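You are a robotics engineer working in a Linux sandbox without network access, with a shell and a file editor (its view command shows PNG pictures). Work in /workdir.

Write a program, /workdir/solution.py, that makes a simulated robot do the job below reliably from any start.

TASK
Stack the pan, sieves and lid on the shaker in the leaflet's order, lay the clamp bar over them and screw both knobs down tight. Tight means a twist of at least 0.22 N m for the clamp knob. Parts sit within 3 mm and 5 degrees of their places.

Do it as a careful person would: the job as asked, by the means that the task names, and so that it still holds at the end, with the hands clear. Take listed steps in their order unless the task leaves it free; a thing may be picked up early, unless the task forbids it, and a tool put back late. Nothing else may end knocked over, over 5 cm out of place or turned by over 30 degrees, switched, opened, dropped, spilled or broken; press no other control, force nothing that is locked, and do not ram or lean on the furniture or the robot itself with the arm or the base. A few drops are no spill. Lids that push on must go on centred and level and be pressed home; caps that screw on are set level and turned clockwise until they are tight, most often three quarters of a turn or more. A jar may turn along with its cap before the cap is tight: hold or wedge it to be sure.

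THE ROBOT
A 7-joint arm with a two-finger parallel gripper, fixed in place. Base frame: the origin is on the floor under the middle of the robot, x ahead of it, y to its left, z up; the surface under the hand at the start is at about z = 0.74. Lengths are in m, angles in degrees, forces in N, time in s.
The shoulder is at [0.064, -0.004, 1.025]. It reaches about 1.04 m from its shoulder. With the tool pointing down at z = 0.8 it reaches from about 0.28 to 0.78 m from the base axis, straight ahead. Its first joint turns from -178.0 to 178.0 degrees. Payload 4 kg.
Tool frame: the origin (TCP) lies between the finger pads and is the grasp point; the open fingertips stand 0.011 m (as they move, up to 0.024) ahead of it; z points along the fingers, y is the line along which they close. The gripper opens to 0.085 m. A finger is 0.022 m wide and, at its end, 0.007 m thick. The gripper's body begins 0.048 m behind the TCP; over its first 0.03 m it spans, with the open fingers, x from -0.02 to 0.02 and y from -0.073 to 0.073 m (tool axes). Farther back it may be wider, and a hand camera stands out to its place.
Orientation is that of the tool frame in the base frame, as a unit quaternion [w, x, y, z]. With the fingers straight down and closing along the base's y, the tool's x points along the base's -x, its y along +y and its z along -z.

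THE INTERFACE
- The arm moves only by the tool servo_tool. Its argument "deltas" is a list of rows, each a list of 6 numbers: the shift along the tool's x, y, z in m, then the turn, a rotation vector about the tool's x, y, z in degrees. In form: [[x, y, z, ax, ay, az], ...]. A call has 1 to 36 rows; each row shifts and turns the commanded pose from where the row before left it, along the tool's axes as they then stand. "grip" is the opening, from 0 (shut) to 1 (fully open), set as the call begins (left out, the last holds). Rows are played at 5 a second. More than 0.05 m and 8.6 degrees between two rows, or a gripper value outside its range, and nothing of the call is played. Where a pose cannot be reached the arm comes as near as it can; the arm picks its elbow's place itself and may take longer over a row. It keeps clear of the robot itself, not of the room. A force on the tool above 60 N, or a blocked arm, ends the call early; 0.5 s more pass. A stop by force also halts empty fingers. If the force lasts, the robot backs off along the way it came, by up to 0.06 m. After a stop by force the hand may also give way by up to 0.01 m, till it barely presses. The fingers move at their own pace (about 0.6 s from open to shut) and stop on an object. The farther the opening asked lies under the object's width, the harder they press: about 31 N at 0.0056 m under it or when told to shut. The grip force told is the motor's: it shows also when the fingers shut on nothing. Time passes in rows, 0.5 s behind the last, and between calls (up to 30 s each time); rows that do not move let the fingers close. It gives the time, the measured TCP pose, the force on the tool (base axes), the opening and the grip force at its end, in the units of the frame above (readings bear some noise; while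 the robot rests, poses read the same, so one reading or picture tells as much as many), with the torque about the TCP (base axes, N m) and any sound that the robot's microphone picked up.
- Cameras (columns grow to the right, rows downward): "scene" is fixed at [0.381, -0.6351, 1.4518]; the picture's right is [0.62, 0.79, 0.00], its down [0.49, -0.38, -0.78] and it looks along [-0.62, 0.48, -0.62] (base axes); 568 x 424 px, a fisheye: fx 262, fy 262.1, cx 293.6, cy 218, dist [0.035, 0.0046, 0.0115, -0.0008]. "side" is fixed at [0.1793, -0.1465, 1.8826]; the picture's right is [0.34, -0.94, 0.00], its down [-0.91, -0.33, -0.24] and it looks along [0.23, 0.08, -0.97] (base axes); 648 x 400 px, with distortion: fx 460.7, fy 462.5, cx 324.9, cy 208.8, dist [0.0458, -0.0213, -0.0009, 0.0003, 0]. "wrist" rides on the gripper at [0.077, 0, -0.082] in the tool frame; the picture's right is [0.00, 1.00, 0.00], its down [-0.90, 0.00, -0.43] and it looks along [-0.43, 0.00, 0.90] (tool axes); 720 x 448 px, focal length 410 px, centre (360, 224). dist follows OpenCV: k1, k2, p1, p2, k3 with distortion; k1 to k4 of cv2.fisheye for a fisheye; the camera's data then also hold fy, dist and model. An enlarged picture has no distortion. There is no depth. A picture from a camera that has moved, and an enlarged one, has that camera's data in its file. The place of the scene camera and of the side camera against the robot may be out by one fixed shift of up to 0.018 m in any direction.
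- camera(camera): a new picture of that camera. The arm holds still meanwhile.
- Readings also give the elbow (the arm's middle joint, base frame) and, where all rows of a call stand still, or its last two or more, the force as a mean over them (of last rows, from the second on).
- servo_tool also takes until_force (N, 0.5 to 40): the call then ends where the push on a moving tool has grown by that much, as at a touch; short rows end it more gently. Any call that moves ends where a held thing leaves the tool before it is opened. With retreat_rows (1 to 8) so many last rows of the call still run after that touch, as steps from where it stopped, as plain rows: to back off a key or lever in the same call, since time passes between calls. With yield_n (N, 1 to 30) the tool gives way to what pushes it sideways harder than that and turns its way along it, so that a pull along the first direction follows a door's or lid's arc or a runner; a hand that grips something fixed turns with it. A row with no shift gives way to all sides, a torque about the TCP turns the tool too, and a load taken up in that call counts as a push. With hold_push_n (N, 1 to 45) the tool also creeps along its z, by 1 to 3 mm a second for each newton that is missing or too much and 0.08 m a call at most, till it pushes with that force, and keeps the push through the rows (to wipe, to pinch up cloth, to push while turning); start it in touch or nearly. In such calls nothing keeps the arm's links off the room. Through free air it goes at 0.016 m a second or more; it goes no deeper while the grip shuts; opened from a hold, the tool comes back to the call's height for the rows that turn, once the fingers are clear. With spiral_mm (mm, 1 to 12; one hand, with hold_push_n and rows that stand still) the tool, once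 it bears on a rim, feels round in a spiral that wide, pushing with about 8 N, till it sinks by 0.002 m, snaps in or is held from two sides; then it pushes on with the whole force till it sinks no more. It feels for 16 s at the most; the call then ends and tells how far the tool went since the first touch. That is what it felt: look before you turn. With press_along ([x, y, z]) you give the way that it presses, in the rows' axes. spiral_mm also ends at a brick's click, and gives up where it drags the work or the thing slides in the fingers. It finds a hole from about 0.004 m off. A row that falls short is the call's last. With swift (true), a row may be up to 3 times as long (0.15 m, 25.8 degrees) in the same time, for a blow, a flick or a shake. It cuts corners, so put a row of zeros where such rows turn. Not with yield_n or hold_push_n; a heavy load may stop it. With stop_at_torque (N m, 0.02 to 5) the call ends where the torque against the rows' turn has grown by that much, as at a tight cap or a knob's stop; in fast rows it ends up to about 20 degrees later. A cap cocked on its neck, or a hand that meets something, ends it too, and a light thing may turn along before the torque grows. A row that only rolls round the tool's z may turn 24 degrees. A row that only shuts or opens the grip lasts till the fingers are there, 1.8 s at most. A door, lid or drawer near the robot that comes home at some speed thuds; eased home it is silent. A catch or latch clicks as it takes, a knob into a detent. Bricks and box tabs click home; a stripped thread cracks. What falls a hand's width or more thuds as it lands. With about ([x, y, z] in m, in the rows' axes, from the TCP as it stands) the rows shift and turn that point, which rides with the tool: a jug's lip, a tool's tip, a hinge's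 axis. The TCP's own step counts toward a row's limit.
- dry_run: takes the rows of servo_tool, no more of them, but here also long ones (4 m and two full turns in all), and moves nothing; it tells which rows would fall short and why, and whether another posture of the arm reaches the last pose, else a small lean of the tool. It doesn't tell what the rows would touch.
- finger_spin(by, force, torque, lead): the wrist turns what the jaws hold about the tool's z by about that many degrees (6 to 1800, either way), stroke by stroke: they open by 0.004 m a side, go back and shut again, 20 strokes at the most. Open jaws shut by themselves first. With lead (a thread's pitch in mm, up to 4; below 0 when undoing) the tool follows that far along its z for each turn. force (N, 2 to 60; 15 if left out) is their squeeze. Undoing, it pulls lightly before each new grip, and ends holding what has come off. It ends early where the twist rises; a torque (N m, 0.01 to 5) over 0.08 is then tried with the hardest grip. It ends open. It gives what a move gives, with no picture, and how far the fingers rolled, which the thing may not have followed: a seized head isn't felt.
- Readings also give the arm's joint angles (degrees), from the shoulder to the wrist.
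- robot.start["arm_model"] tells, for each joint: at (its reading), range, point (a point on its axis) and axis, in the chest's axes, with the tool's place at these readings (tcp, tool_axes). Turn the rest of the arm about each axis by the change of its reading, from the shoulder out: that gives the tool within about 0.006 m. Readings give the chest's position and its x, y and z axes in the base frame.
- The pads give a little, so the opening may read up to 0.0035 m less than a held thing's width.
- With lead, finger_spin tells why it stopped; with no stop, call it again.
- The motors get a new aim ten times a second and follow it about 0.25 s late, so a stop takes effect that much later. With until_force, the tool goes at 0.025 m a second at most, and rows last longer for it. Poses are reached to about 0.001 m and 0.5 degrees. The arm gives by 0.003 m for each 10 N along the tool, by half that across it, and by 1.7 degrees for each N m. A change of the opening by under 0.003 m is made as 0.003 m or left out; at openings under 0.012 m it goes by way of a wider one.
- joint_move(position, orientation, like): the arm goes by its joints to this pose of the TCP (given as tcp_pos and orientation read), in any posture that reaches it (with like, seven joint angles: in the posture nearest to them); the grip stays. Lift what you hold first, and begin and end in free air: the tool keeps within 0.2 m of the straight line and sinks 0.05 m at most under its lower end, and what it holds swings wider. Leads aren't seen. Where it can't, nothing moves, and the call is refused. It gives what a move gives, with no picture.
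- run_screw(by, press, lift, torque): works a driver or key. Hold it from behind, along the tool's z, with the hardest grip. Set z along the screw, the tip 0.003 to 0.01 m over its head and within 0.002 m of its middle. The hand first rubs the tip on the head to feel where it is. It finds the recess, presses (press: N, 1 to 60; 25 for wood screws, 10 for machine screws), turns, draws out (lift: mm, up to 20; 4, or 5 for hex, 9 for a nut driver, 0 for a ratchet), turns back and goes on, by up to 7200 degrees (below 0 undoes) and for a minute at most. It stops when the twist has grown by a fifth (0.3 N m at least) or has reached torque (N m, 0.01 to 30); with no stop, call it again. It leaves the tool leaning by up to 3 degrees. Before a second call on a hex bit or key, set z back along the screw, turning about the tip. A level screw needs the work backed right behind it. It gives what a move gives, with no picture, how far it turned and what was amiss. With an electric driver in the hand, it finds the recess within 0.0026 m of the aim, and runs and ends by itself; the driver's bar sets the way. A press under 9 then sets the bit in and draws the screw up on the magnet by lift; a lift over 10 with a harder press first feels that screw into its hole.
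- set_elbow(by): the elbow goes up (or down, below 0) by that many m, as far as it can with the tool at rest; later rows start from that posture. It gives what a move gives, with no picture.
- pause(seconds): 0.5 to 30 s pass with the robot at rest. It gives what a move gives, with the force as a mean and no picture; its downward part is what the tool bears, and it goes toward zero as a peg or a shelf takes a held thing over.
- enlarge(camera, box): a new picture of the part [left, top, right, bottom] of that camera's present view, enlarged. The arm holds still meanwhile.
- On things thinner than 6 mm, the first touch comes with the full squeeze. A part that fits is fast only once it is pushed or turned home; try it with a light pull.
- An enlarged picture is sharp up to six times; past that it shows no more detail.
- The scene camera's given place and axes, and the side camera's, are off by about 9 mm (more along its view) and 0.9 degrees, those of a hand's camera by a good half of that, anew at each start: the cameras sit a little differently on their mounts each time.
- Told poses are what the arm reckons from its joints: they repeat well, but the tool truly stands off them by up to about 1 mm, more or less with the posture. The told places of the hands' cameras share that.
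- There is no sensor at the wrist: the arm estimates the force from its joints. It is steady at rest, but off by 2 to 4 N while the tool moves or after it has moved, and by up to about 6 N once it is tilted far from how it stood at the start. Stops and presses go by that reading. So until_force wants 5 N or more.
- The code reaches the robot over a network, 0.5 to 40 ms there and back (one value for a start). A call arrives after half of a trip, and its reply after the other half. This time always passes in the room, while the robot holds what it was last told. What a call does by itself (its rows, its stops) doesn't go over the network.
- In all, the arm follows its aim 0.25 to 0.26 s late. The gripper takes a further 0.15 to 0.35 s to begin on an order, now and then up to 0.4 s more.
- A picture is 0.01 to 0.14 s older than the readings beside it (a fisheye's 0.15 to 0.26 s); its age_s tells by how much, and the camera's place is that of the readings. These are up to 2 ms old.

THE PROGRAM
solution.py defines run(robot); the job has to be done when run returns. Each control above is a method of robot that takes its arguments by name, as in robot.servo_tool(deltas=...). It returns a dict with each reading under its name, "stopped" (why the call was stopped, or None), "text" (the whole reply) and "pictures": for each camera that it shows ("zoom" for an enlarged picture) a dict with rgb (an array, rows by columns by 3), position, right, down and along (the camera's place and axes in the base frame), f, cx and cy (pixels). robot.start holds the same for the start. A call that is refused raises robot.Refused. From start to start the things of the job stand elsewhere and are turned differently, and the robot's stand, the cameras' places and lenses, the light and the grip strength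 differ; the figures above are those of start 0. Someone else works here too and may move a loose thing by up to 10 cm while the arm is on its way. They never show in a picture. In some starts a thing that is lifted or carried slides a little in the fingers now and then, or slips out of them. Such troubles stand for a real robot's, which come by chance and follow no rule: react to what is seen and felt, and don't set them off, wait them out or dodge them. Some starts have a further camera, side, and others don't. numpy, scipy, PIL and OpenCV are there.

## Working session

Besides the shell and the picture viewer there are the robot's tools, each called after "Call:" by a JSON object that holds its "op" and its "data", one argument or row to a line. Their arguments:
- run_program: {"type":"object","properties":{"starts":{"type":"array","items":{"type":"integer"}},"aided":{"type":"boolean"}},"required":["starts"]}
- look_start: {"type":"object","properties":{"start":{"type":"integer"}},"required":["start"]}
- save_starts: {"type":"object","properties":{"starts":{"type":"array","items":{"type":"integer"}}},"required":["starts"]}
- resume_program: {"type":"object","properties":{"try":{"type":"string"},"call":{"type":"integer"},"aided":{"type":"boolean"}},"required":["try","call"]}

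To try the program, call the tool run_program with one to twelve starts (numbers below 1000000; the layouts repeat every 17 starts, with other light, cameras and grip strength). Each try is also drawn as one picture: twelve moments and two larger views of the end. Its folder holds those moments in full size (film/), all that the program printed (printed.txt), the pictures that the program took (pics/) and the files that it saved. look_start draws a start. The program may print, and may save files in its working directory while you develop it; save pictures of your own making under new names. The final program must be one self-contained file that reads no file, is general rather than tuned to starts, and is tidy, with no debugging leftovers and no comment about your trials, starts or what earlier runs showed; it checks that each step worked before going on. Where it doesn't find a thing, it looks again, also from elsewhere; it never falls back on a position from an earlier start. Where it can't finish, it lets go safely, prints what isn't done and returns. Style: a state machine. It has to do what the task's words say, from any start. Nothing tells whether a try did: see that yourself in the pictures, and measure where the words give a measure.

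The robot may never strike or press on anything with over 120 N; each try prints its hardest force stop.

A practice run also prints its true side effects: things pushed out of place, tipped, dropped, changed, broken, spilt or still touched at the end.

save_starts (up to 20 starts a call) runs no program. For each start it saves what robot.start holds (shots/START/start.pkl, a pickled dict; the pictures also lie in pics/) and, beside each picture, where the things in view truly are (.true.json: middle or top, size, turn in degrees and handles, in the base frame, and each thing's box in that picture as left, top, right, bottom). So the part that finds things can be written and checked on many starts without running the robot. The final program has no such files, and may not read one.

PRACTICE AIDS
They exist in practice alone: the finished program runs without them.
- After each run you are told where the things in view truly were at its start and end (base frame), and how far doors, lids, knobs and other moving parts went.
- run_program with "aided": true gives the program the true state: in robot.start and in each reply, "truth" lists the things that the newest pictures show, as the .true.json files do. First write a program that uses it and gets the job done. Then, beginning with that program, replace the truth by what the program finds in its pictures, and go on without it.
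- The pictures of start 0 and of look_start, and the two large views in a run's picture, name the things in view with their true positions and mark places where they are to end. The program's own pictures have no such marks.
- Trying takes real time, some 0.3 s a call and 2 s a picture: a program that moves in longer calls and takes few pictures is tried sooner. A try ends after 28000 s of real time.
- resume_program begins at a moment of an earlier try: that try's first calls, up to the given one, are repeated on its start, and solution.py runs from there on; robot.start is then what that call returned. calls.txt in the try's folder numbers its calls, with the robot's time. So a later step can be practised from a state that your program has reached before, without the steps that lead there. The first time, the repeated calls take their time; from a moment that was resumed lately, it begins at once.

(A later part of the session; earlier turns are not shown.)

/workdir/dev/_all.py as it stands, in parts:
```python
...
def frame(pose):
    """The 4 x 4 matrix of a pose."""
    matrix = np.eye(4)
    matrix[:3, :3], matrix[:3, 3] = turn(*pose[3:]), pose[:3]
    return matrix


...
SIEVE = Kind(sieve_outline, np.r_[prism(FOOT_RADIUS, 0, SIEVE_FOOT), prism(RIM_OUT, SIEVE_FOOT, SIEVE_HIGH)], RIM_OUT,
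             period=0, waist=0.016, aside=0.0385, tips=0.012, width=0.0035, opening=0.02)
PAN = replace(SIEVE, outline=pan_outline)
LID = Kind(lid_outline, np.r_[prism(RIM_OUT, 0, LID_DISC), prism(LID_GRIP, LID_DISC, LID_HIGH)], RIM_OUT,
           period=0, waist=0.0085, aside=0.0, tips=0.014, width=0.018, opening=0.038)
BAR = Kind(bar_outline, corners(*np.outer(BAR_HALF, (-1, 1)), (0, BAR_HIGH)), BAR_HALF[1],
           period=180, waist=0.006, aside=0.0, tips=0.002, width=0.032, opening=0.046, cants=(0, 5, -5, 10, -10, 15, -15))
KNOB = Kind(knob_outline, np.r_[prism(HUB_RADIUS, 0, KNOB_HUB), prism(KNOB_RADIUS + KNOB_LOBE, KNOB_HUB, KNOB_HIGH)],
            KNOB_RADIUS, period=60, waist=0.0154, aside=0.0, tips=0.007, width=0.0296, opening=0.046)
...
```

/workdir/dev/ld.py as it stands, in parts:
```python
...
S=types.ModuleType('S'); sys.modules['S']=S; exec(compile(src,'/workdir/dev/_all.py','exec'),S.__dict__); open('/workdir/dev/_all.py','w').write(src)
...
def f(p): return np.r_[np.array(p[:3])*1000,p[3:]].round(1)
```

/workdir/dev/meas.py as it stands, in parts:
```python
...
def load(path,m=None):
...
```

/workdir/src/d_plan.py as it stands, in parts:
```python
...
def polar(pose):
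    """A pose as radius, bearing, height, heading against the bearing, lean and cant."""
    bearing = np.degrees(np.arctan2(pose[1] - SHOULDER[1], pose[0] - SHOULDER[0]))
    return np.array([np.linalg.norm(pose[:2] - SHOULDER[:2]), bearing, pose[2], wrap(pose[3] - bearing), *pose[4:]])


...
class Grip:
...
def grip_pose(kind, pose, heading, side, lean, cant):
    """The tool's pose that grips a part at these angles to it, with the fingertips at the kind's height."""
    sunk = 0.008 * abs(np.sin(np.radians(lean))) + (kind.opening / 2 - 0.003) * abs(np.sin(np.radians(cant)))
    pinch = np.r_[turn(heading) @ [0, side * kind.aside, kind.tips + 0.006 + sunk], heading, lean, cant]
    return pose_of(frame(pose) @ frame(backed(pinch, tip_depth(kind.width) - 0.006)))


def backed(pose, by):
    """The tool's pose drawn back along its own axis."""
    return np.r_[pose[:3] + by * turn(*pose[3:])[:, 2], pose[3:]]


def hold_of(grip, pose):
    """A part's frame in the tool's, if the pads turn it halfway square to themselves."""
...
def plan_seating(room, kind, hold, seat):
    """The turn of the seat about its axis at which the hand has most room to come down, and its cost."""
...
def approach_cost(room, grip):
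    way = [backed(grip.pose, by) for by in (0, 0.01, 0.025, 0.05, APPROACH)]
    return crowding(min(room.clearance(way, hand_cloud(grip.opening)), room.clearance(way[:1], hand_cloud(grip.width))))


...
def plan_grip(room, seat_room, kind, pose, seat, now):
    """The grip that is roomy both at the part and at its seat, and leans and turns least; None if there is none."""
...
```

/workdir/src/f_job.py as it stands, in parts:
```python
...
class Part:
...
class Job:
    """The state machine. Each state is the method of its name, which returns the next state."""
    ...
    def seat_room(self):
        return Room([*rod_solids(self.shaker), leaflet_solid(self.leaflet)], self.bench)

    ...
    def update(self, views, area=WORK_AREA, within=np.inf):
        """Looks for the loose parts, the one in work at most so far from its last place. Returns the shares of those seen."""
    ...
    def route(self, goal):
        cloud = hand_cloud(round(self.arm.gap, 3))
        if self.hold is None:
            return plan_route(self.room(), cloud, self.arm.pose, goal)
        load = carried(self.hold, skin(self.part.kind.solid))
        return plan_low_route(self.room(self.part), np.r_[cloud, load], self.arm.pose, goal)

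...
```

```bash
cd /workdir; cat dev/foot.py; cat dev/ld.py; cat dev/ed.py; ls runs | tail -15; cat runs/025_start127/out.txt | cut -c1-220 | sed -n 1,140p
```

```text
# ======== development only
import pickle as _pk, traceback as _tb, time as _tm, base64 as _b64
np.set_printoptions(suppress=True, precision=1, linewidth=250)
_L = open('out.txt', 'w', buffering=1); _LOG = []; _J = {}; _SNAPS = {}; _RESUME = None; _EXPERIMENT = None; _HOOK = None
def _say(*a): print(*a, file=_L)
def _f(p): return None if p is None else np.r_[np.array(p[:3]) * 1000, p[3:]]
def _d(p, q): return np.r_[(p[:3] - q[:3]) * 1000, wrap(p[3:] - q[3:])]
class _Spy:
    def __init__(s, r): s.r = r; s.start = r.start; s.Refused = r.Refused; s.n = 0; s.truth = None
    def __getattr__(s, name):
        def call(**kw):
            s.n += 1
            try: rep = getattr(s.r, name)(**kw)
            except s.r.Refused as e: _say('   REFUSED', name, e); print('REFUSED', name, str(e)[:100]); raise
            if rep.get('truth'): s.truth = rep['truth']
            if name in ('camera', 'enlarge'):
                j = _J['j']; p = dict(list(rep['pictures'].values())[0]); p['rgb'] = None
                _LOG.append(dict(call=s.n, state=_J.get('s'), part=j.part.name if j.part else None, pic=p, tool=j.arm.tool, gap=j.arm.gap, mount=j.mount.copy(), bench=j.bench, wood=j.wood,
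                                 hold=j.hold, truth=rep.get('truth'), shaker=j.shaker, leaflet=j.leaflet, parts=[(q.name, None if q.pose is None else q.pose.copy(), q.seat.copy(), q.placed) for q in j.parts]))
                _say(f'   #{s.n} pic {len(_LOG) - 1}')
            else:
                w, *xyz = rep['orientation']; T = np.eye(4); T[:3, :3] = Rotation.from_quat([*xyz, w]).as_matrix() @ TOOL_DOWN; T[:3, 3] = rep['tcp_pos']
                _say(f'   #{s.n}', name[:5], len(kw.get('deltas', [])), {k: v for k, v in kw.items() if k in ('grip', 'until_force', 'spiral_mm', 'by')} or '', f"t{rep['t']:.0f}", _f(pose_of(T)),
                     f"g{rep['finger_gap'] * 1000:.1f}", np.array(rep['contact_force']), np.round(rep['joint angles']).astype(int), rep.get('fingers rolled', ''), (rep['stopped'] or '')[:190])
                if 'spiral_mm' in kw: _say('   spiral', rep['text'][:400].replace('\n', ' | '))
            return rep
        return call
_step, _fit, _find = Job.step, fit_outline, find_parts
_KINDS = dict(SIEVE=SIEVE, PAN=PAN, LID=LID, BAR=BAR, KNOB=KNOB)
def _snap(j, state):
    d = {k: v for k, v in j.__dict__.items() if k not in ('arm', 'views', 'parts', 'part')}
    parts = [{**p.__dict__, 'kind': next(n for n, k in _KINDS.items() if k is p.kind)} for p in j.parts]
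    d['grip'] = j.grip and j.grip.__dict__
    return _pk.dumps((state.name, d, parts, j.parts.index(j.part) if j.part else None))
def _traced(fn):
    def call(self):
        try: return fn(self)
        except (ValueError, RuntimeError, cv2.error): _tb.print_exc(); _say(_tb.format_exc()); raise
    return call
for _s in State:
    if _s is not State.END: setattr(Job, _s.name.lower(), _traced(getattr(Job, _s.name.lower())))
def _st(self, state):
    _J['s'] = state.name; _say(state.name, self.part.name if self.part else ''); _SNAPS.setdefault(self.arm.robot.n, _snap(self, state)); t0 = _tm.process_time()
    nxt = (_HOOK and _HOOK(self, state)) or _step(self, state)
    if _tm.process_time() - t0 > 8: _say('  cpu', round(_tm.process_time() - t0))
    if nxt is State.RECOVER:
        why = 'slip z%.0f' % ((self.arm.pose[2] - self.bench) * 1000) if 'left the tool' in self.trouble else self.trouble[:70]
        _say('  !!', self.trouble); print(f'#{self.arm.robot.n}', state.name, self.part and self.part.name, '-', why)
    if state is State.SURVEY: _say('  mount', self.mount[:3] * 1000, np.degrees(self.mount[3:]), self.bench, _f(self.shaker), _f(self.leaflet))
    if state is State.SEAT and self.part.pose is not None: _say('  seat err', self.part.name, _d(self.part.pose, self.part.seat))
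    if state is State.VERIFY and self.part.pose is not None: _say('  verify err', self.part.name, _d(self.part.pose, self.resting_place()))
    return nxt
Job.step = _st
_fh, _fs, _fr = fit_held, fit_near, fit_on_rod
def fit_held(view, kind, hold, *a):
    p, s = _fh(view, kind, hold, *a); _say('  held', _J['j'].part.name, _f(pose_of(hold)), '->', _f(pose_of(np.linalg.inv(view.tool) @ frame(p))), round(s, 2)); return p, s
def fit_on_rod(view, pose):
    p, s = _fr(view, pose); _say('  seated knob', _d(p, pose), round(s, 2)); return p, s
def fit_near(view, kind, pose, *a):
    p, s = _fs(view, kind, pose, *a); _say('  seated', _J['j'].part.name, _d(p, pose), round(s, 2)); return p, s
def find_parts(*a):
    F = _find(*a); _say('  found', *[f"{min(f.doubts, key=f.doubts.get, default='?')}{_f(f.pose)[[0, 1, 3]]}s{f.share:.2f}d{min(f.doubts.values(), default=9):.2f}" for f in F]); return F
_ff = find_fallen
def find_fallen(views, kind, *a):
    p, s = _ff(views, kind, *a); T = [(t['centre'], t['tilt']) for t in _J['j'].arm.robot.truth or [] if _J['j'].part.name in t['name']]
    _say('  fallen', p is not None and (carried(frame(p), kind.solid[:, 2].max() / 2 * UP) * 1000, round(tilt_of(p))), round(s, 2), 'truth', T); return p, s
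def run(robot):
    j = _J['j'] = Job(_Spy(robot))
    try:
        if _RESUME:
            j.arm.robot.n = _RESUME[0]; name, d, parts, at = _pk.loads(_b64.b64decode(_RESUME[1])); j.__dict__.update(d); j.grip = j.grip and Grip(**j.grip)
            j.parts = [Part(**{k: v for k, v in {**p, 'kind': _KINDS[p['kind']]}.items() if k in Part.__dataclass_fields__}) for p in parts]; j.part = None if at is None else j.parts[at]; state = State[name]
            if _EXPERIMENT: state = _EXPERIMENT(j, state) or State.END
            while state is not State.END: state = j.step(state)
        else: j.run()
    except Exception: _tb.print_exc(); _say(_tb.format_exc())
    _pk.dump(_LOG, open('log.pkl', 'wb')); _pk.dump(_SNAPS, open('snaps.pkl', 'wb'))
import sys,glob,pickle,types,numpy as np,cv2,time
np.set_printoptions(suppress=True,precision=4,linewidth=200)
src=''.join(open(f).read() for f in sorted(glob.glob('/workdir/src/*.py')))
S=types.ModuleType('S'); sys.modules['S']=S; exec(compile(src,'/workdir/dev/_all.py','exec'),S.__dict__); open('/workdir/dev/_all.py','w').write(src)
def toolof(r):
    q=r['orientation']; T=np.eye(4); T[:3,:3]=S.Rotation.from_quat([q[1],q[2],q[3],q[0]]).as_matrix()@S.TOOL_DOWN; T[:3,3]=r['tcp_pos']; return T
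def mkview(p,r,mount=np.zeros(6)):
    return S.View(p,toolof(r),r['finger_gap'],mount)
def survey(path):
    log=pickle.load(open(path,'rb'))
    V={l[0]:mkview(l[1],l[2]) for l in log}
    h=S.wood_hue(list(V.values()))
    for v in V.values(): v.balance(h)
    T={}
    for l in log:
        for t in l[3] or []: T[(t['name'],tuple(t['centre']))]=t
    return V,h,list(T.values())
SURV=['/workdir/runs/006_start2/log.pkl']+sorted(glob.glob('/workdir/runs/010_*/log.pkl'))
def mont(ims,out='/workdir/v/a.png',cols=2,size=(720,448)):
    L=[]
    for n,im in ims:
        im=cv2.resize(np.ascontiguousarray(im),size); cv2.putText(im,str(n),(5,20),0,0.6,(255,255,0),2); L.append(im)
    while len(L)%cols: L.append(np.zeros_like(L[0]))
    cv2.imwrite(out,np.vstack([np.hstack(L[i:i+cols]) for i in range(0,len(L),cols)])[...,::-1])

def calibrated(path):
    V,h,T=survey(path); m,z=pickle.load(open('/workdir/dev/M2.pkl','rb'))[path]
    for v in V.values(): v.remount(m)
    return V,z,T
class Run:
    def __init__(s,name):
        s.dir=glob.glob(f'/workdir/runs/{name}')[0]; s.log=pickle.load(open(s.dir+'/log.pkl','rb'))
        s.files=[f for f in sorted(glob.glob(s.dir+'/pics/*_wrist.png')+glob.glob(s.dir+'/pics/*_zoom.png'),key=lambda f:int(f.split('/')[-1].split('_')[0])) if '/000_' not in f]
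        s.files=s.files[-len(s.log):]; s.last=s.log[-1]
    def view(s,i):
        e=s.log[i]; p=dict(e['pic']); p['rgb']=cv2.imread(s.files[i])[...,::-1].copy()
        v=S.View(p,e['tool'],e['gap'],s.last['mount']); v.balance(s.last['wood']); return v
def draw(v,items,k=1,gamma=0.75):
    im=cv2.resize((255*(v.rgb/255.)**gamma).astype('u1'),None,fx=k,fy=k,interpolation=cv2.INTER_CUBIC)
    for (o,p),c in zip(items,[(255,0,255),(0,255,0),(0,255,255),(255,0,0)]*5):
        if p is None: continue
        M=S.frame(p)
        for q in v.pixels(S.carried(M,o(S.local(M,v.eye))[0])): cv2.circle(im,tuple(int(a) for a in ((q.clip(-1e4,1e4)+.5)*k-.5).round()),1,c,-1)
    return im
def f(p): return np.r_[np.array(p[:3])*1000,p[3:]].round(1)
class F:
    def __init__(s,p): s.p='/workdir/'+p; s.s=open(s.p).read()
    def rep(s,a,b):
        assert s.s.count(a)>=1,a
        s.s=s.s.replace(a,b); open(s.p,'w').write(s.s); return s
    def span(s,a,b,new):
        i=s.s.index(a); j=s.s.index(b,i) if b else len(s.s)
        s.s=s.s[:i]+new+s.s[j:]; open(s.p,'w').write(s.s); return s
020_start115
021_start110
021_start112
021_start115
022_start110
023_start110
024_start115
025_start120
025_start121
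025_start122
025_start123
025_start124
025_start125
025_start126
025_start127
SURVEY 
   #1 servo 4 {'grip': 1.0} t1 [ 439.5   71.4 1128.   179.9   -0.     0. ] g85.2 [-0.2  0.   0. ] [-30  16 -55  79  14  91 156]  
   #2 pic 0
   #3 joint 0  t10 [ 414.1   66.5 1150.    10.6   -0.1   -0.1] g85.2 [-0.1  1.2  0.3] [ 7  6 -4 80  1 93  0]  
   #4 servo 12  t13 [ 419.6  279.7 1160.1    0.1   11.8    0.1] g85.2 [ 1.6 -0.2 -0.2] [ 36  13 -10  72  11  87 -45]  
   #5 pic 1
   #6 servo 10  t16 [ 599.7  300.4 1171.1   -0.    32.2    0.1] g85.2 [ 0.7  1.2 -1.4] [ 35  24  -6  63  24  70 -44]  
   #7 pic 2
   #8 servo 16  t19 [ 619.8  -30.2 1171.    -0.    32.3    0.1] g85.2 [ 1.6  2.2 -0.4] [-7 11 -3 80 -2 57  5]  
   #9 pic 3
   #10 servo 16  t23 [ 579.1 -359.9 1170.1    0.2   31.9   -0.2] g85.2 [ 1.7  2.  -0.5] [-45  27   1  57 -24  74  48]  
   #11 pic 4
   #12 servo 9  t26 [ 419.6 -379.5 1160.9   -0.3   12.1   -0.1] g85.2 [2.1 1.2 0.4] [-49  24   6  56 -12  93  52]  
   #13 pic 5
   #14 servo 18  t30 [ 439.7  -50.  1160.1    0.1   11.7    0.2] g85.2 [0.4 0.3 0.4] [-17   1  -7  86  -2  82   9]  
   #15 pic 6
   #16 servo 22  t43 [ 539.2    0.6 1080.   -89.6    8.3    0.1] g85.2 [0.1 0.3 1.3] [  3  24  -4  71  10  86 -97]  
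   #17 pic 7
   #18 servo 21  t48 [ 539.5    0.9 1080.8   -0.4    8.     0.1] g85.2 [1.2 1.2 0.1] [-14  18 -20  80   7  75  -6]  
   #19 pic 8
   #20 servo 21  t52 [ 539.9    0.6 1079.8   90.2    8.1   -0. ] g85.2 [0.8 0.5 0.7] [-28  29 -41  70  10  87  81]  
   #21 pic 9
  cpu 13
  mount [ 3.5 -0.9 -9.7] [0.  0.1 0.2] 0.7404687240839979 [539.8   0.2 740.5  90.   -0.    0. ] [788.  240.  740.5   7.5   0.    0. ]
READ 
   #22 servo 28  t63 [ 609.4  216.6 1160.6    7.9   47.8   -0.2] g85.2 [ 1.3  1.8 -1.3] [ 14  10 -19  94  36  37 -45]  
   #23 pic 10
  found knob[ 481.5 -285.3   -4. ]s0.79d0.00 knob[589.1 190.8  25.9]s0.79d0.00 bar[ 646.3 -190.2   91. ]s0.77d0.00 lid[ 522.8 -404.5    0. ]s0.75d0.00 white sieve[476.5 236.8   0. ]s0.74d0.09 blue sieve[ 672.3 -387.2    
  cpu 19
CHOOSE 
LOCATE pan
   #24 servo 4 {'grip': 0.23529411764705882} t85 [ 608.9  217.1 1160.7    7.5   47.8   -0.2] g19.9 [ 2.1  0.9 -1.4] [ 15  10 -19  94  36  37 -46]  
   #25 servo 17  t89 [709.9  69.8 856.    9.8  -9.7   0.1] g19.9 [ 1.  -0.5  1.6] [  3  70 -20  24  18  97  -1]  
   #26 pic 11
  found knob[589.5 189.9  26.2]s0.78d0.00 pan[684.9 104.4   0. ]s0.70d0.13
PICK pan
   #27 servo 5  t92 [701.3  67.8 816.9   9.3 -10.1   0. ] g19.9 [ 0.6 -0.7  1.5] [  2  70 -19  32  18  90  -3]  
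   #28 servo 11 {'until_force': 10} t95 [694.1  66.6 778.2   9.3 -10.1   0. ] g19.9 [ 1.3 -0.3  1.8] [  1  70 -19  38  18  84  -4]  
   #29 servo 4 {'grip': 0.0} t96 [694.   66.6 778.1   9.8 -10.3  -0. ] g4.0 [ 0.1 -0.7  1.5] [  1  70 -19  38  18  84  -3]  
   #30 servo 5  t98 [695.4  67.4 792.2   9.4  -9.7  -0.2] g4.0 [ 0.9  0.8 -1.4] [  1  69 -19  38  18  84  -4]  
   #31 servo 7  t100 [707.5  68.8 856.1   9.5 -10.    0.3] g4.0 [ 0.   0.3 -1.1] [  3  69 -18  25  17  97  -1]  
CARRY pan
   #32 pic 12
  held pan [  3.8  38.8 -37.9  -9.5  10.    1.6] -> [  2.7  38.1 -38.9  -9.1  10.    1.8] 0.82
   #33 servo 10  t103 [ 647.9   63.5 1041.     9.5  -10.     0.3] g4.0 [ 2.   1.3 -0.3] [  2  55 -21  23  17 114  -1]  
   #34 servo 13  t106 [ 573.7  -16.5 1040.4   56.7  -10.5    0.1] g4.0 [ 1.6  1.3 -0.2] [-12  37 -31  61  25  94  42]  
   #35 servo 9  t108 [575.4 -17.7 862.8  56.8 -10.1  -0.7] g4.0 [ 1.1 -0.7 -0.9] [-12  45 -28  81  29  67  34]  
   #36 pic 13
  held pan [  2.7  38.1 -38.9  -9.1  10.    1.8] -> [  3.1  38.2 -38.4  -9.2  10.3   1.7] 0.82
   #37 servo 6  t110 [574.2 -16.9 846.5  57.5 -10.4   0.2] g4.0 [ 1.6  1.3 -1.1] [-13  47 -28  81  31  67  34]  
   #38 servo 3  t111 [574.2 -17.1 845.5  57.  -10.4  -0.4] g4.0 [1.5 0.  0.9] [-12  47 -28  82  31  66  33]  
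SEAT pan
   #39 servo 11 {'until_force': 6} t114 [573.9 -17.3 834.2  57.  -10.3  -0.3] g4.0 [-0.7  0.1  4.8] [-12  48 -28  82  31  65  32]  
   #40 servo 4 {'grip': 0.23529411764705882} t116 [573.9 -17.3 834.1  57.  -10.3  -0.3] g19.9 [0.6 0.5 1.2] [-12  48 -28  82  31  65  32]  
  seat err pan [ 0.1 -0.  -0.8 -0.1  0.1 -0.2]
VERIFY pan
   #41 servo 6  t118 [574.6 -17.4 889.8  57.  -10.3  -0.3] g19.9 [ 1.  -0.1  0.3] [-13  44 -29  78  29  72  35]  
   #42 pic 14
  seated pan [ 0.1 -0.2 -0.8  0.  -0.1  0.2] 0.84
  verify err pan [ 0.1 -0.2 -0.8  0.  -0.1  0.2]
CHOOSE pan
LOCATE purple sieve
   #43 servo 7  t121 [ 574.4  -17.3 1011.1   57.   -10.3   -0.3] g19.9 [0.3 0.  0.2] [-12  37 -30  66  25  89  41]  
   #44 servo 14  t124 [ 412.7  105.  1010.4   10.4   -0.2    0.1] g19.9 [ 1.3  1.  -0.4] [ -7  13 -29 101   6  68 -13]  
   #45 servo 9  t126 [412.4 103.7 856.4  10.3   0.1  -0.1] g19.9 [0.8 0.7 1.4] [ -1  26 -23 117  16  40 -22]  
   #46 pic 15
  found white sieve[477.1 236.    0. ]s0.86d0.26 purple sieve[419.1  66.2   0. ]s0.85d0.26
PICK purple sieve
   #47 servo 5  t129 [412.2 104.4 816.2  10.8  -0.    0. ] g19.9 [ 2.1 -0.2  1.6] [  1  31 -20 119  19  33 -24]  
   #48 servo 10 {'until_force': 10} t132 [412.5 104.6 776.1  10.3  -0.    0. ] g19.9 [ 1.2  1.1 -0.2] [  4  36 -18 121  24  26 -29]  
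   #49 servo 4 {'grip': 0.0} t133 [412.6 104.7 776.2  10.3  -0.    0. ] g4.0 [ 1.6  1.3 -0.2] [  4  36 -18 121  24  26 -29]  
   #50 servo 6  t135 [411.8 104.3 791.9  10.3  -0.    0. ] g4.0 [ 0.1  0.8 -0.4] [  2  34 -19 120  22  29 -28]  
   #51 servo 7  t137 [411.6 104.2 856.6  10.3  -0.    0. ] g4.0 [ 1.3  0.2 -1.2] [ -2  26 -24 117  16  40 -22]  
CARRY purple sieve
   #52 pic 16
  held purple sieve [ -0.4 -39.  -35.8 -10.3  -0.    0. ] -> [ -1.  -38.5 -36.3 -10.5  -0.2  -0.2] 0.85
   #53 servo 10  t140 [ 411.4  103.5 1039.9   10.4   -0.     0. ] g4.0 [ 0.   0.8 -0.7] [ -7  11 -28  97   5  73 -12]  
   #54 servo 23  t145 [ 578.2    2.4 1040.7  -85.1    0.2    0.2] g4.0 [0.4 1.4 0. ] [ -3  30  -6  68   3  82 -87]  
   #55 servo 9  t147 [578.7   2.4 877.2 -85.5   0.1   0.2] g4.0 [0.6 0.7 0.2] [ -3  38  -5  86   4  56 -89]  
   #56 pic 17
  held purple sieve [ -1.  -38.5 -36.3 -10.5  -0.2  -0.2] -> [ -0.7 -38.5 -36.1 -10.4  -0.2  -0.4] 0.83
   #57 servo 5  t149 [577.8   2.7 863.2 -85.5   0.5   0.1] g4.0 [0.1 0.2 1. ] [ -3  38  -5  87   4  54 -89]  
   #58 servo 4  t150 [578.    2.4 860.9 -85.5   0.2   0.6] g4.0 [0.3 0.5 0.2] [ -3  38  -5  88   4  53 -89]  
SEAT purple sieve
   #59 servo 11 {'until_force': 6} t153 [578.8   2.4 850.4 -85.5   0.    0.5] g4.0 [-0.8  0.1  5.1] [ -3  40  -5  88   4  52 -89]  
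   #60 servo 4 {'grip': 0.23529411764705882} t155 [578.8   2.4 850.6 -85.5   0.1   0.6] g19.9 [-0.1  0.5  0.6] [ -3  39  -5  88   4  52 -89]  
  seat err purple sieve [ 0.9 -0.2 -0.4  0.  -0.3  0.1]
VERIFY purple sieve
   #61 servo 7  t157 [578.2   2.6 908.4 -85.5   0.1   0.6] g19.9 [0.9 0.2 0. ] [ -3  35  -5  84   3  60 -88]  
   #62 pic 18
  seated purple sieve [ 0.6  0.3 -0.5  0.  -0.3  0. ] 0.79
  verify err purple sieve [ 0.6  0.3 -0.5  0.  -0.3  0. ]
CHOOSE purple sieve
LOCATE blue sieve
   #63 servo 5  t160 [577.7   3.2 980.5 -85.5   0.1   0.6] g19.9 [1.7 0.6 1. ] [ -2  31  -4  77   2  72 -88]  
   #64 servo 20  t164 [ 646.3 -334.7  981.5   -2.6    0.    -0.2] g19.9 [-0.1  0.9  0.5] [-32  61 -17  19  15 101  24]  
   #65 servo 8  t166 [ 673.8 -348.2  856.    -2.1   -0.1   -0.1] g19.9 [0.2 0.3 1.7] [-32  69 -16  23  15  88  24]  
   #66 pic 19
  found bar[ 646.  -191.1   91.1]s0.91d0.00 blue sieve[ 671.8 -387.9    0. ]s0.83d0.34
PICK blue sieve
   #67 servo 5  t169 [ 673.6 -349.3  815.7   -2.6    0.3    0.2] g19.9 [1.8 0.4 0.7] [-33  70 -16  29  15  82  23]  
   #68 servo 10 {'until_force': 10} t172 [ 673.8 -349.3  776.7   -2.6   -0.2   -0.1] g19.9 [1.  1.3 0.4] [-34  73 -18  30  18  78  22]  
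   #69 servo 4 {'grip': 0.0} t173 [ 673.8 -349.2  776.7   -2.6   -0.2   -0.1] g0.0 [1.4 1.2 0.4] [-34  73 -18  30  18  78  22]  
  !! the blue sieve is not gripped
RECOVER blue sieve
   #70 servo 4 {'grip': 0.23529411764705882} t175 [ 673.8 -349.3  776.7   -2.6   -0.2   -0.1] g19.9 [1.2 1.  0.5] [-34  73 -18  30  18  78  22]  
   #71 servo 8  t177 [ 673.1 -349.4  857.    -2.1   -0.1   -0.2] g19.9 [0.8 0.2 0.7] [-33  70 -18  23  17  88  24]  
CHOOSE blue sieve
LOCATE blue sieve
   #72 pic 20
  found bar[ 646.1 -191.    91.1]s0.91d0.00 blue sieve[ 738.8 -420.2    0. ]s0.83d0.04
   #73 servo 4 {'grip': 1.0} t183 [ 673.  -349.8  856.9   -2.1    0.2    0.1] g85.2 [ 0.8  1.2 -0.1] [-33  69 -18  24  17  88  24]  
   #74 servo 13  t186 [ 719.1 -405.8  839.2  -35.9   15.8   -0.3] g85.2 [1.3 1.4 0.6] [-34  66 -12  36  14  63 -10]  
   #75 pic 21
  found blue sieve[ 739.  -419.8    0. ]s0.81d0.22
PICK blue sieve
   #76 servo 5  t190 [ 729.1 -412.   801.5  -36.1   16.2    0.1] g85.2 [1.7 1.3 0.7] [-34  70 -12  34  14  61 -10]  
   #77 servo 11 {'until_force': 10} t193 [ 737.  -419.4  763.3  -36.1   16.2    0.1] g85.2 [ 1.   1.2 -0.4] [-34  75 -12  29  14  60  -9]  
   #78 servo 4 {'grip': 0.0} t195 [ 737.4 -419.7  763.1  -36.1   15.8    0.2] g79.6 [0.9 1.1 0.5] [-34  76 -12  28  14  61  -9]  
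   #79 servo 5  t196 [ 737.8 -418.3  778.4  -35.6   16.4    0.1] g79.6 [ 1.1  1.2 -1.1] [-34  74 -12  29  14  61  -8]  
   #80 servo 7  t198 [ 719.3 -405.5  839.3  -35.9   15.7   -0.3] g79.6 [1.2 1.1 0.6] [-34  66 -11  36  13  64 -10]  
PUT_BACK blue sieve
   #81 servo 4  t200 [ 698.2 -409.7  830.6  -30.2   16.3    0.1] g79.6 [ 1.9  1.4 -0.9] [-38  63 -14  45  13  57  -3]  
   #82 servo 4  t201 [ 697.6 -409.4  803.9  -29.8   16.1   -0. ] g79.6 [ 1.4  1.6 -1. ] [-38  65 -15  46  16  54  -4]  
   #83 servo 19 {'until_force': 6} t205 [ 698.8 -410.4  762.8  -29.9   16.1    0.1] g79.6 [1.4 1.4 0.6] [-38  68 -14  47  16  50  -4]  stopped in row 17: the force on the tool changed by as much as was asked; the command
   #84 servo 4 {'grip': 1.0} t206 [ 698.3 -409.7  762.8  -29.9   16.1    0.1] g85.2 [ 1.2  0.8 -0.6] [-38  68 -14  47  16  50  -4]  
   #85 servo 8  t209 [ 678.7 -398.9  839.4  -30.3   16.2   -0. ] g85.2 [0.7 0.9 0. ] [-39  59 -15  53  15  54  -4]  
CHOOSE blue sieve
LOCATE blue sieve
   #86 servo 4  t212 [ 690.5 -404.5  842.9  -29.4    8.3    0. ] g85.2 [ 1.4  0.2 -0.8] [-36  69 -14  26  14  77   0]  
   #87 pic 22
  found blue sieve[ 701.2 -411.3    0. ]s0.80d0.14
PICK blue sieve
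   #88 servo 5  t216 [ 696.1 -407.7  802.7  -36.2    7.8    0.2] g85.2 [0.8 0.7 0.6] [-35  73 -13  24  13  75  -7]  
   #89 servo 10 {'until_force': 10} t219 [ 700.6 -410.7  763.   -35.9    8.    -0.2] g85.2 [0.7 1.2 0.3] [-35  77 -12  24  13  72  -6]  
   #90 servo 4 {'grip': 0.0} t221 [ 700.7 -410.6  763.5  -36.     8.    -0.1] g80.0 [0.6 1.6 0.1] [-35  77 -12  24  13  72  -6]  
   #91 servo 5  t222 [ 700.4 -410.7  778.   -36.     8.    -0.1] g80.0 [0.4 0.4 0.3] [-35  76 -12  23  13  74  -6]  
   #92 servo 7  t224 [ 691.2 -404.2  842.6  -36.     8.    -0.1] g80.0 [ 0.3  1.4 -0.4] [-35  70 -12  25  12  78  -6]  
PUT_BACK blue sieve
   #93 servo 4  t226 [ 699.1 -409.3  830.2  -30.3    7.9   -0.2] g80.0 [0.6 0.7 0. ] [-35  73 -13  19  12  80   0]  
```

```bash
cd /workdir/dev; cat > jb.py <<'E'
from ld import *
K=dict(SIEVE=S.SIEVE,PAN=S.PAN,LID=S.LID,BAR=S.BAR,KNOB=S.KNOB)
class FakeArm:
    def __init__(s,pose,gap): s.set(pose); s.gap=gap
    def set(s,pose): s.pose=np.array(pose,float); s.tool=S.frame(s.pose)
def job_at(run,call,pose=None,gap=0.02):
    snaps=pickle.load(open(glob.glob(f'/workdir/runs/{run}')[0]+'/snaps.pkl','rb'))
    name,d,parts,at=pickle.loads(snaps[call])
    j=S.Job.__new__(S.Job); j.__dict__.update(d); j.grip=j.grip and S.Grip(**j.grip)
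    j.parts=[S.Part(**{k:v for k,v in {**p,'kind':K[p['kind']]}.items() if k in S.Part.__dataclass_fields__}) for p in parts]
    j.part=None if at is None else j.parts[at]
    j.arm=FakeArm(pose if pose is not None else [0.45,0,1.1,0,0,0],gap)
    return j,name
E
cat > t50.py <<'E'
from jb import *
j,name=job_at('025_start127',71,[0.6731,-0.3494,0.857,-2.1,-0.1,-0.2])
print(name,j.part.name,f(j.part.pose))
for xy in ((0.7388,-0.4202),(0.701,-0.411)):
    j.part.pose[:2]=xy
    room=j.room(j.part)
    g=S.plan_grip(room,j.seat_room(),j.part.kind,j.part.pose,j.part.seat,j.arm.pose)
    print(xy,g and f(g.pose), g and j.route(S.backed(g.pose,S.APPROACH)))
    first=S.polar(j.part.pose)[1]-j.part.pose[3]
    for lean in S.LEANS:
        row=[]
        for h in range(0,360,15):
            for side in (1,-1):
                t=S.grip_pose(j.part.kind,j.part.pose,first+h,side,lean,0)
                c=S.approach_cost(room,S.Grip(t,0.0035,0.02))
                if c<np.inf: row.append((h,side,round(c,1)))
        print(lean,row)
    for side in (1,-1):
        for lean in S.LEANS:
            t=S.grip_pose(j.part.kind,j.part.pose,first,side,lean,0)
            print(side,lean,S.plan_seating(j.seat_room(),j.part.kind,S.hold_of(t,j.part.pose),j.part.seat)[0],end='; ')
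    print()
E
python3 t50.py
```

```text
CHOOSE blue sieve [ 671.8 -387.9  740.1    0.    -0.     0. ]
(0.7388, -0.4202) [ 715.1 -389.2  777.9 -151.8  -20.     0. ] None
0 []
10 []
-10 []
20 [(0, 1, 0), (0, -1, 0), (15, 1, 0), (15, -1, 0), (30, 1, 0), (30, -1, 0), (45, 1, 0), (60, 1, 0), (300, -1, 0), (315, -1, 0), (330, 1, 0), (330, -1, 0), (345, 1, 0), (345, -1, 0)]
-20 [(120, 1, 0), (135, 1, 0), (150, 1, 0), (150, -1, 0), (165, 1, 0), (165, -1, 0), (195, 1, 0), (195, -1, 0), (210, 1, 0), (210, -1, 0), (225, -1, 0), (240, -1, 0)]
28 [(0, 1, 0), (0, -1, 0), (15, 1, 0), (15, -1, 0), (30, 1, 0), (30, -1, 0), (45, 1, 0), (60, 1, 0), (300, -1, 0), (315, -1, 0), (330, 1, 0), (330, -1, 0), (345, 1, 0), (345, -1, 0)]
-28 [(120, 1, 0), (135, 1, 0), (150, 1, 0), (150, -1, 0), (165, 1, 0), (165, -1, 0), (195, 1, 0), (195, -1, 0), (210, 1, 0), (210, -1, 0), (225, -1, 0), (240, -1, 0)]
36 [(15, 1, 0), (15, -1, 0), (30, 1, 0), (30, -1, 0), (45, 1, 0), (45, -1, 0), (60, 1, 0), (300, -1, 0), (315, 1, 0), (315, -1, 0), (330, 1, 0), (330, -1, 0), (345, 1, 0), (345, -1, 0)]
1 0 0.5748011716930298; 1 10 1.598207523377991; 1 -10 0.23258124644516168; 1 20 1.4620375977383167; 1 -20 0.11529397868130503; 1 28 2.508883201124461; 1 -28 0.4393280532225493; 1 36 0.06690103509722256; -1 0 0.6110658206251106; -1 10 2.016236625674964; -1 -10 0.2247563230645984; -1 20 2.181106279838334; -1 -20 0.09742447818918214; -1 28 1.6240581168687118; -1 -28 0.12809833251018413; -1 36 0.0556123067910358; 
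(0.701, -0.411) [ 665.3 -396.3  777.3   72.3  -10.     0. ] None
0 []
10 [(0, 1, 0), (0, -1, 0), (15, 1, 0), (15, -1, 0), (30, 1, 0), (45, 1, 0), (60, 1, 0), (75, 1, 0), (285, -1, 0), (300, -1, 0), (315, -1, 0), (330, -1, 0), (345, 1, 0), (345, -1, 0)]
-10 [(105, 1, 0), (120, 1, 0), (135, 1, 0), (150, 1, 0), (165, 1, 0), (165, -1, 0), (195, 1, 0), (195, -1, 0), (210, -1, 0), (225, -1, 0), (240, -1, 0), (255, -1, 0)]
20 [(0, 1, 0), (0, -1, 0), (15, 1, 0), (15, -1, 0), (30, 1, 0), (30, -1, 0), (45, 1, 0), (45, -1, 0), (60, 1, 0), (75, 1, 0), (285, -1, 0), (300, -1, 0), (315, 1, 0), (315, -1, 0), (330, 1, 0), (330, -1, 0), (345, 1, 0), (345, -1, 0)]
-20 [(105, 1, 0), (120, 1, 0), (135, 1, 0), (135, -1, 0), (150, 1, 0), (150, -1, 0), (165, 1, 0), (165, -1, 0), (195, 1, 0), (195, -1, 0), (210, 1, 0), (210, -1, 0), (225, 1, 0), (225, -1, 0), (240, -1, 0), (255, -1, 0)]
28 [(0, 1, 0), (0, -1, 0), (15, 1, 0), (15, -1, 0), (30, 1, 0), (30, -1, 0), (45, 1, 0), (45, -1, 0), (60, 1, 0), (75, 1, 0), (285, -1, 0), (300, -1, 0), (315, 1, 0), (315, -1, 0), (330, 1, 0), (330, -1, 0), (345, 1, 0), (345, -1, 0)]
-28 [(105, 1, 0), (120, 1, 0), (135, 1, 0), (135, -1, 0), (150, 1, 0), (150, -1, 0), (165, 1, 0), (165, -1, 0), (195, 1, 0), (195, -1, 0), (210, 1, 0), (210, -1, 0), (225, 1, 0), (225, -1, 0), (240, -1, 0), (255, -1, 0)]
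36 [(15, -1, 0), (30, 1, 0), (30, -1, 0), (45, 1, 0), (45, -1, 0), (60, 1, 0), (60, -1, 0), (75, 1, 0), (285, -1, 0), (300, 1, 0), (300, -1, 0), (315, 1, 0), (315, -1, 0), (330, 1, 0), (330, -1, 0), (345, 1, 0)]
1 0 0.5342185260207355; 1 10 1.2842009076447642; 1 -10 0.22047049083557463; 1 20 1.635488556380541; 1 -20 0.09584060118230489; 1 28 2.5030432027828278; 1 -28 0.11919117552561645; 1 36 0.07054840189300902; -1 0 0.5352489548829288; -1 10 1.5631168688584944; -1 -10 0.2279450285997875; -1 20 1.7632952112405762; -1 -20 0.09301157670350198; -1 28 1.7898422206422075; -1 -28 0.12295689766442935; -1 36 0.05946840433066512; 
```

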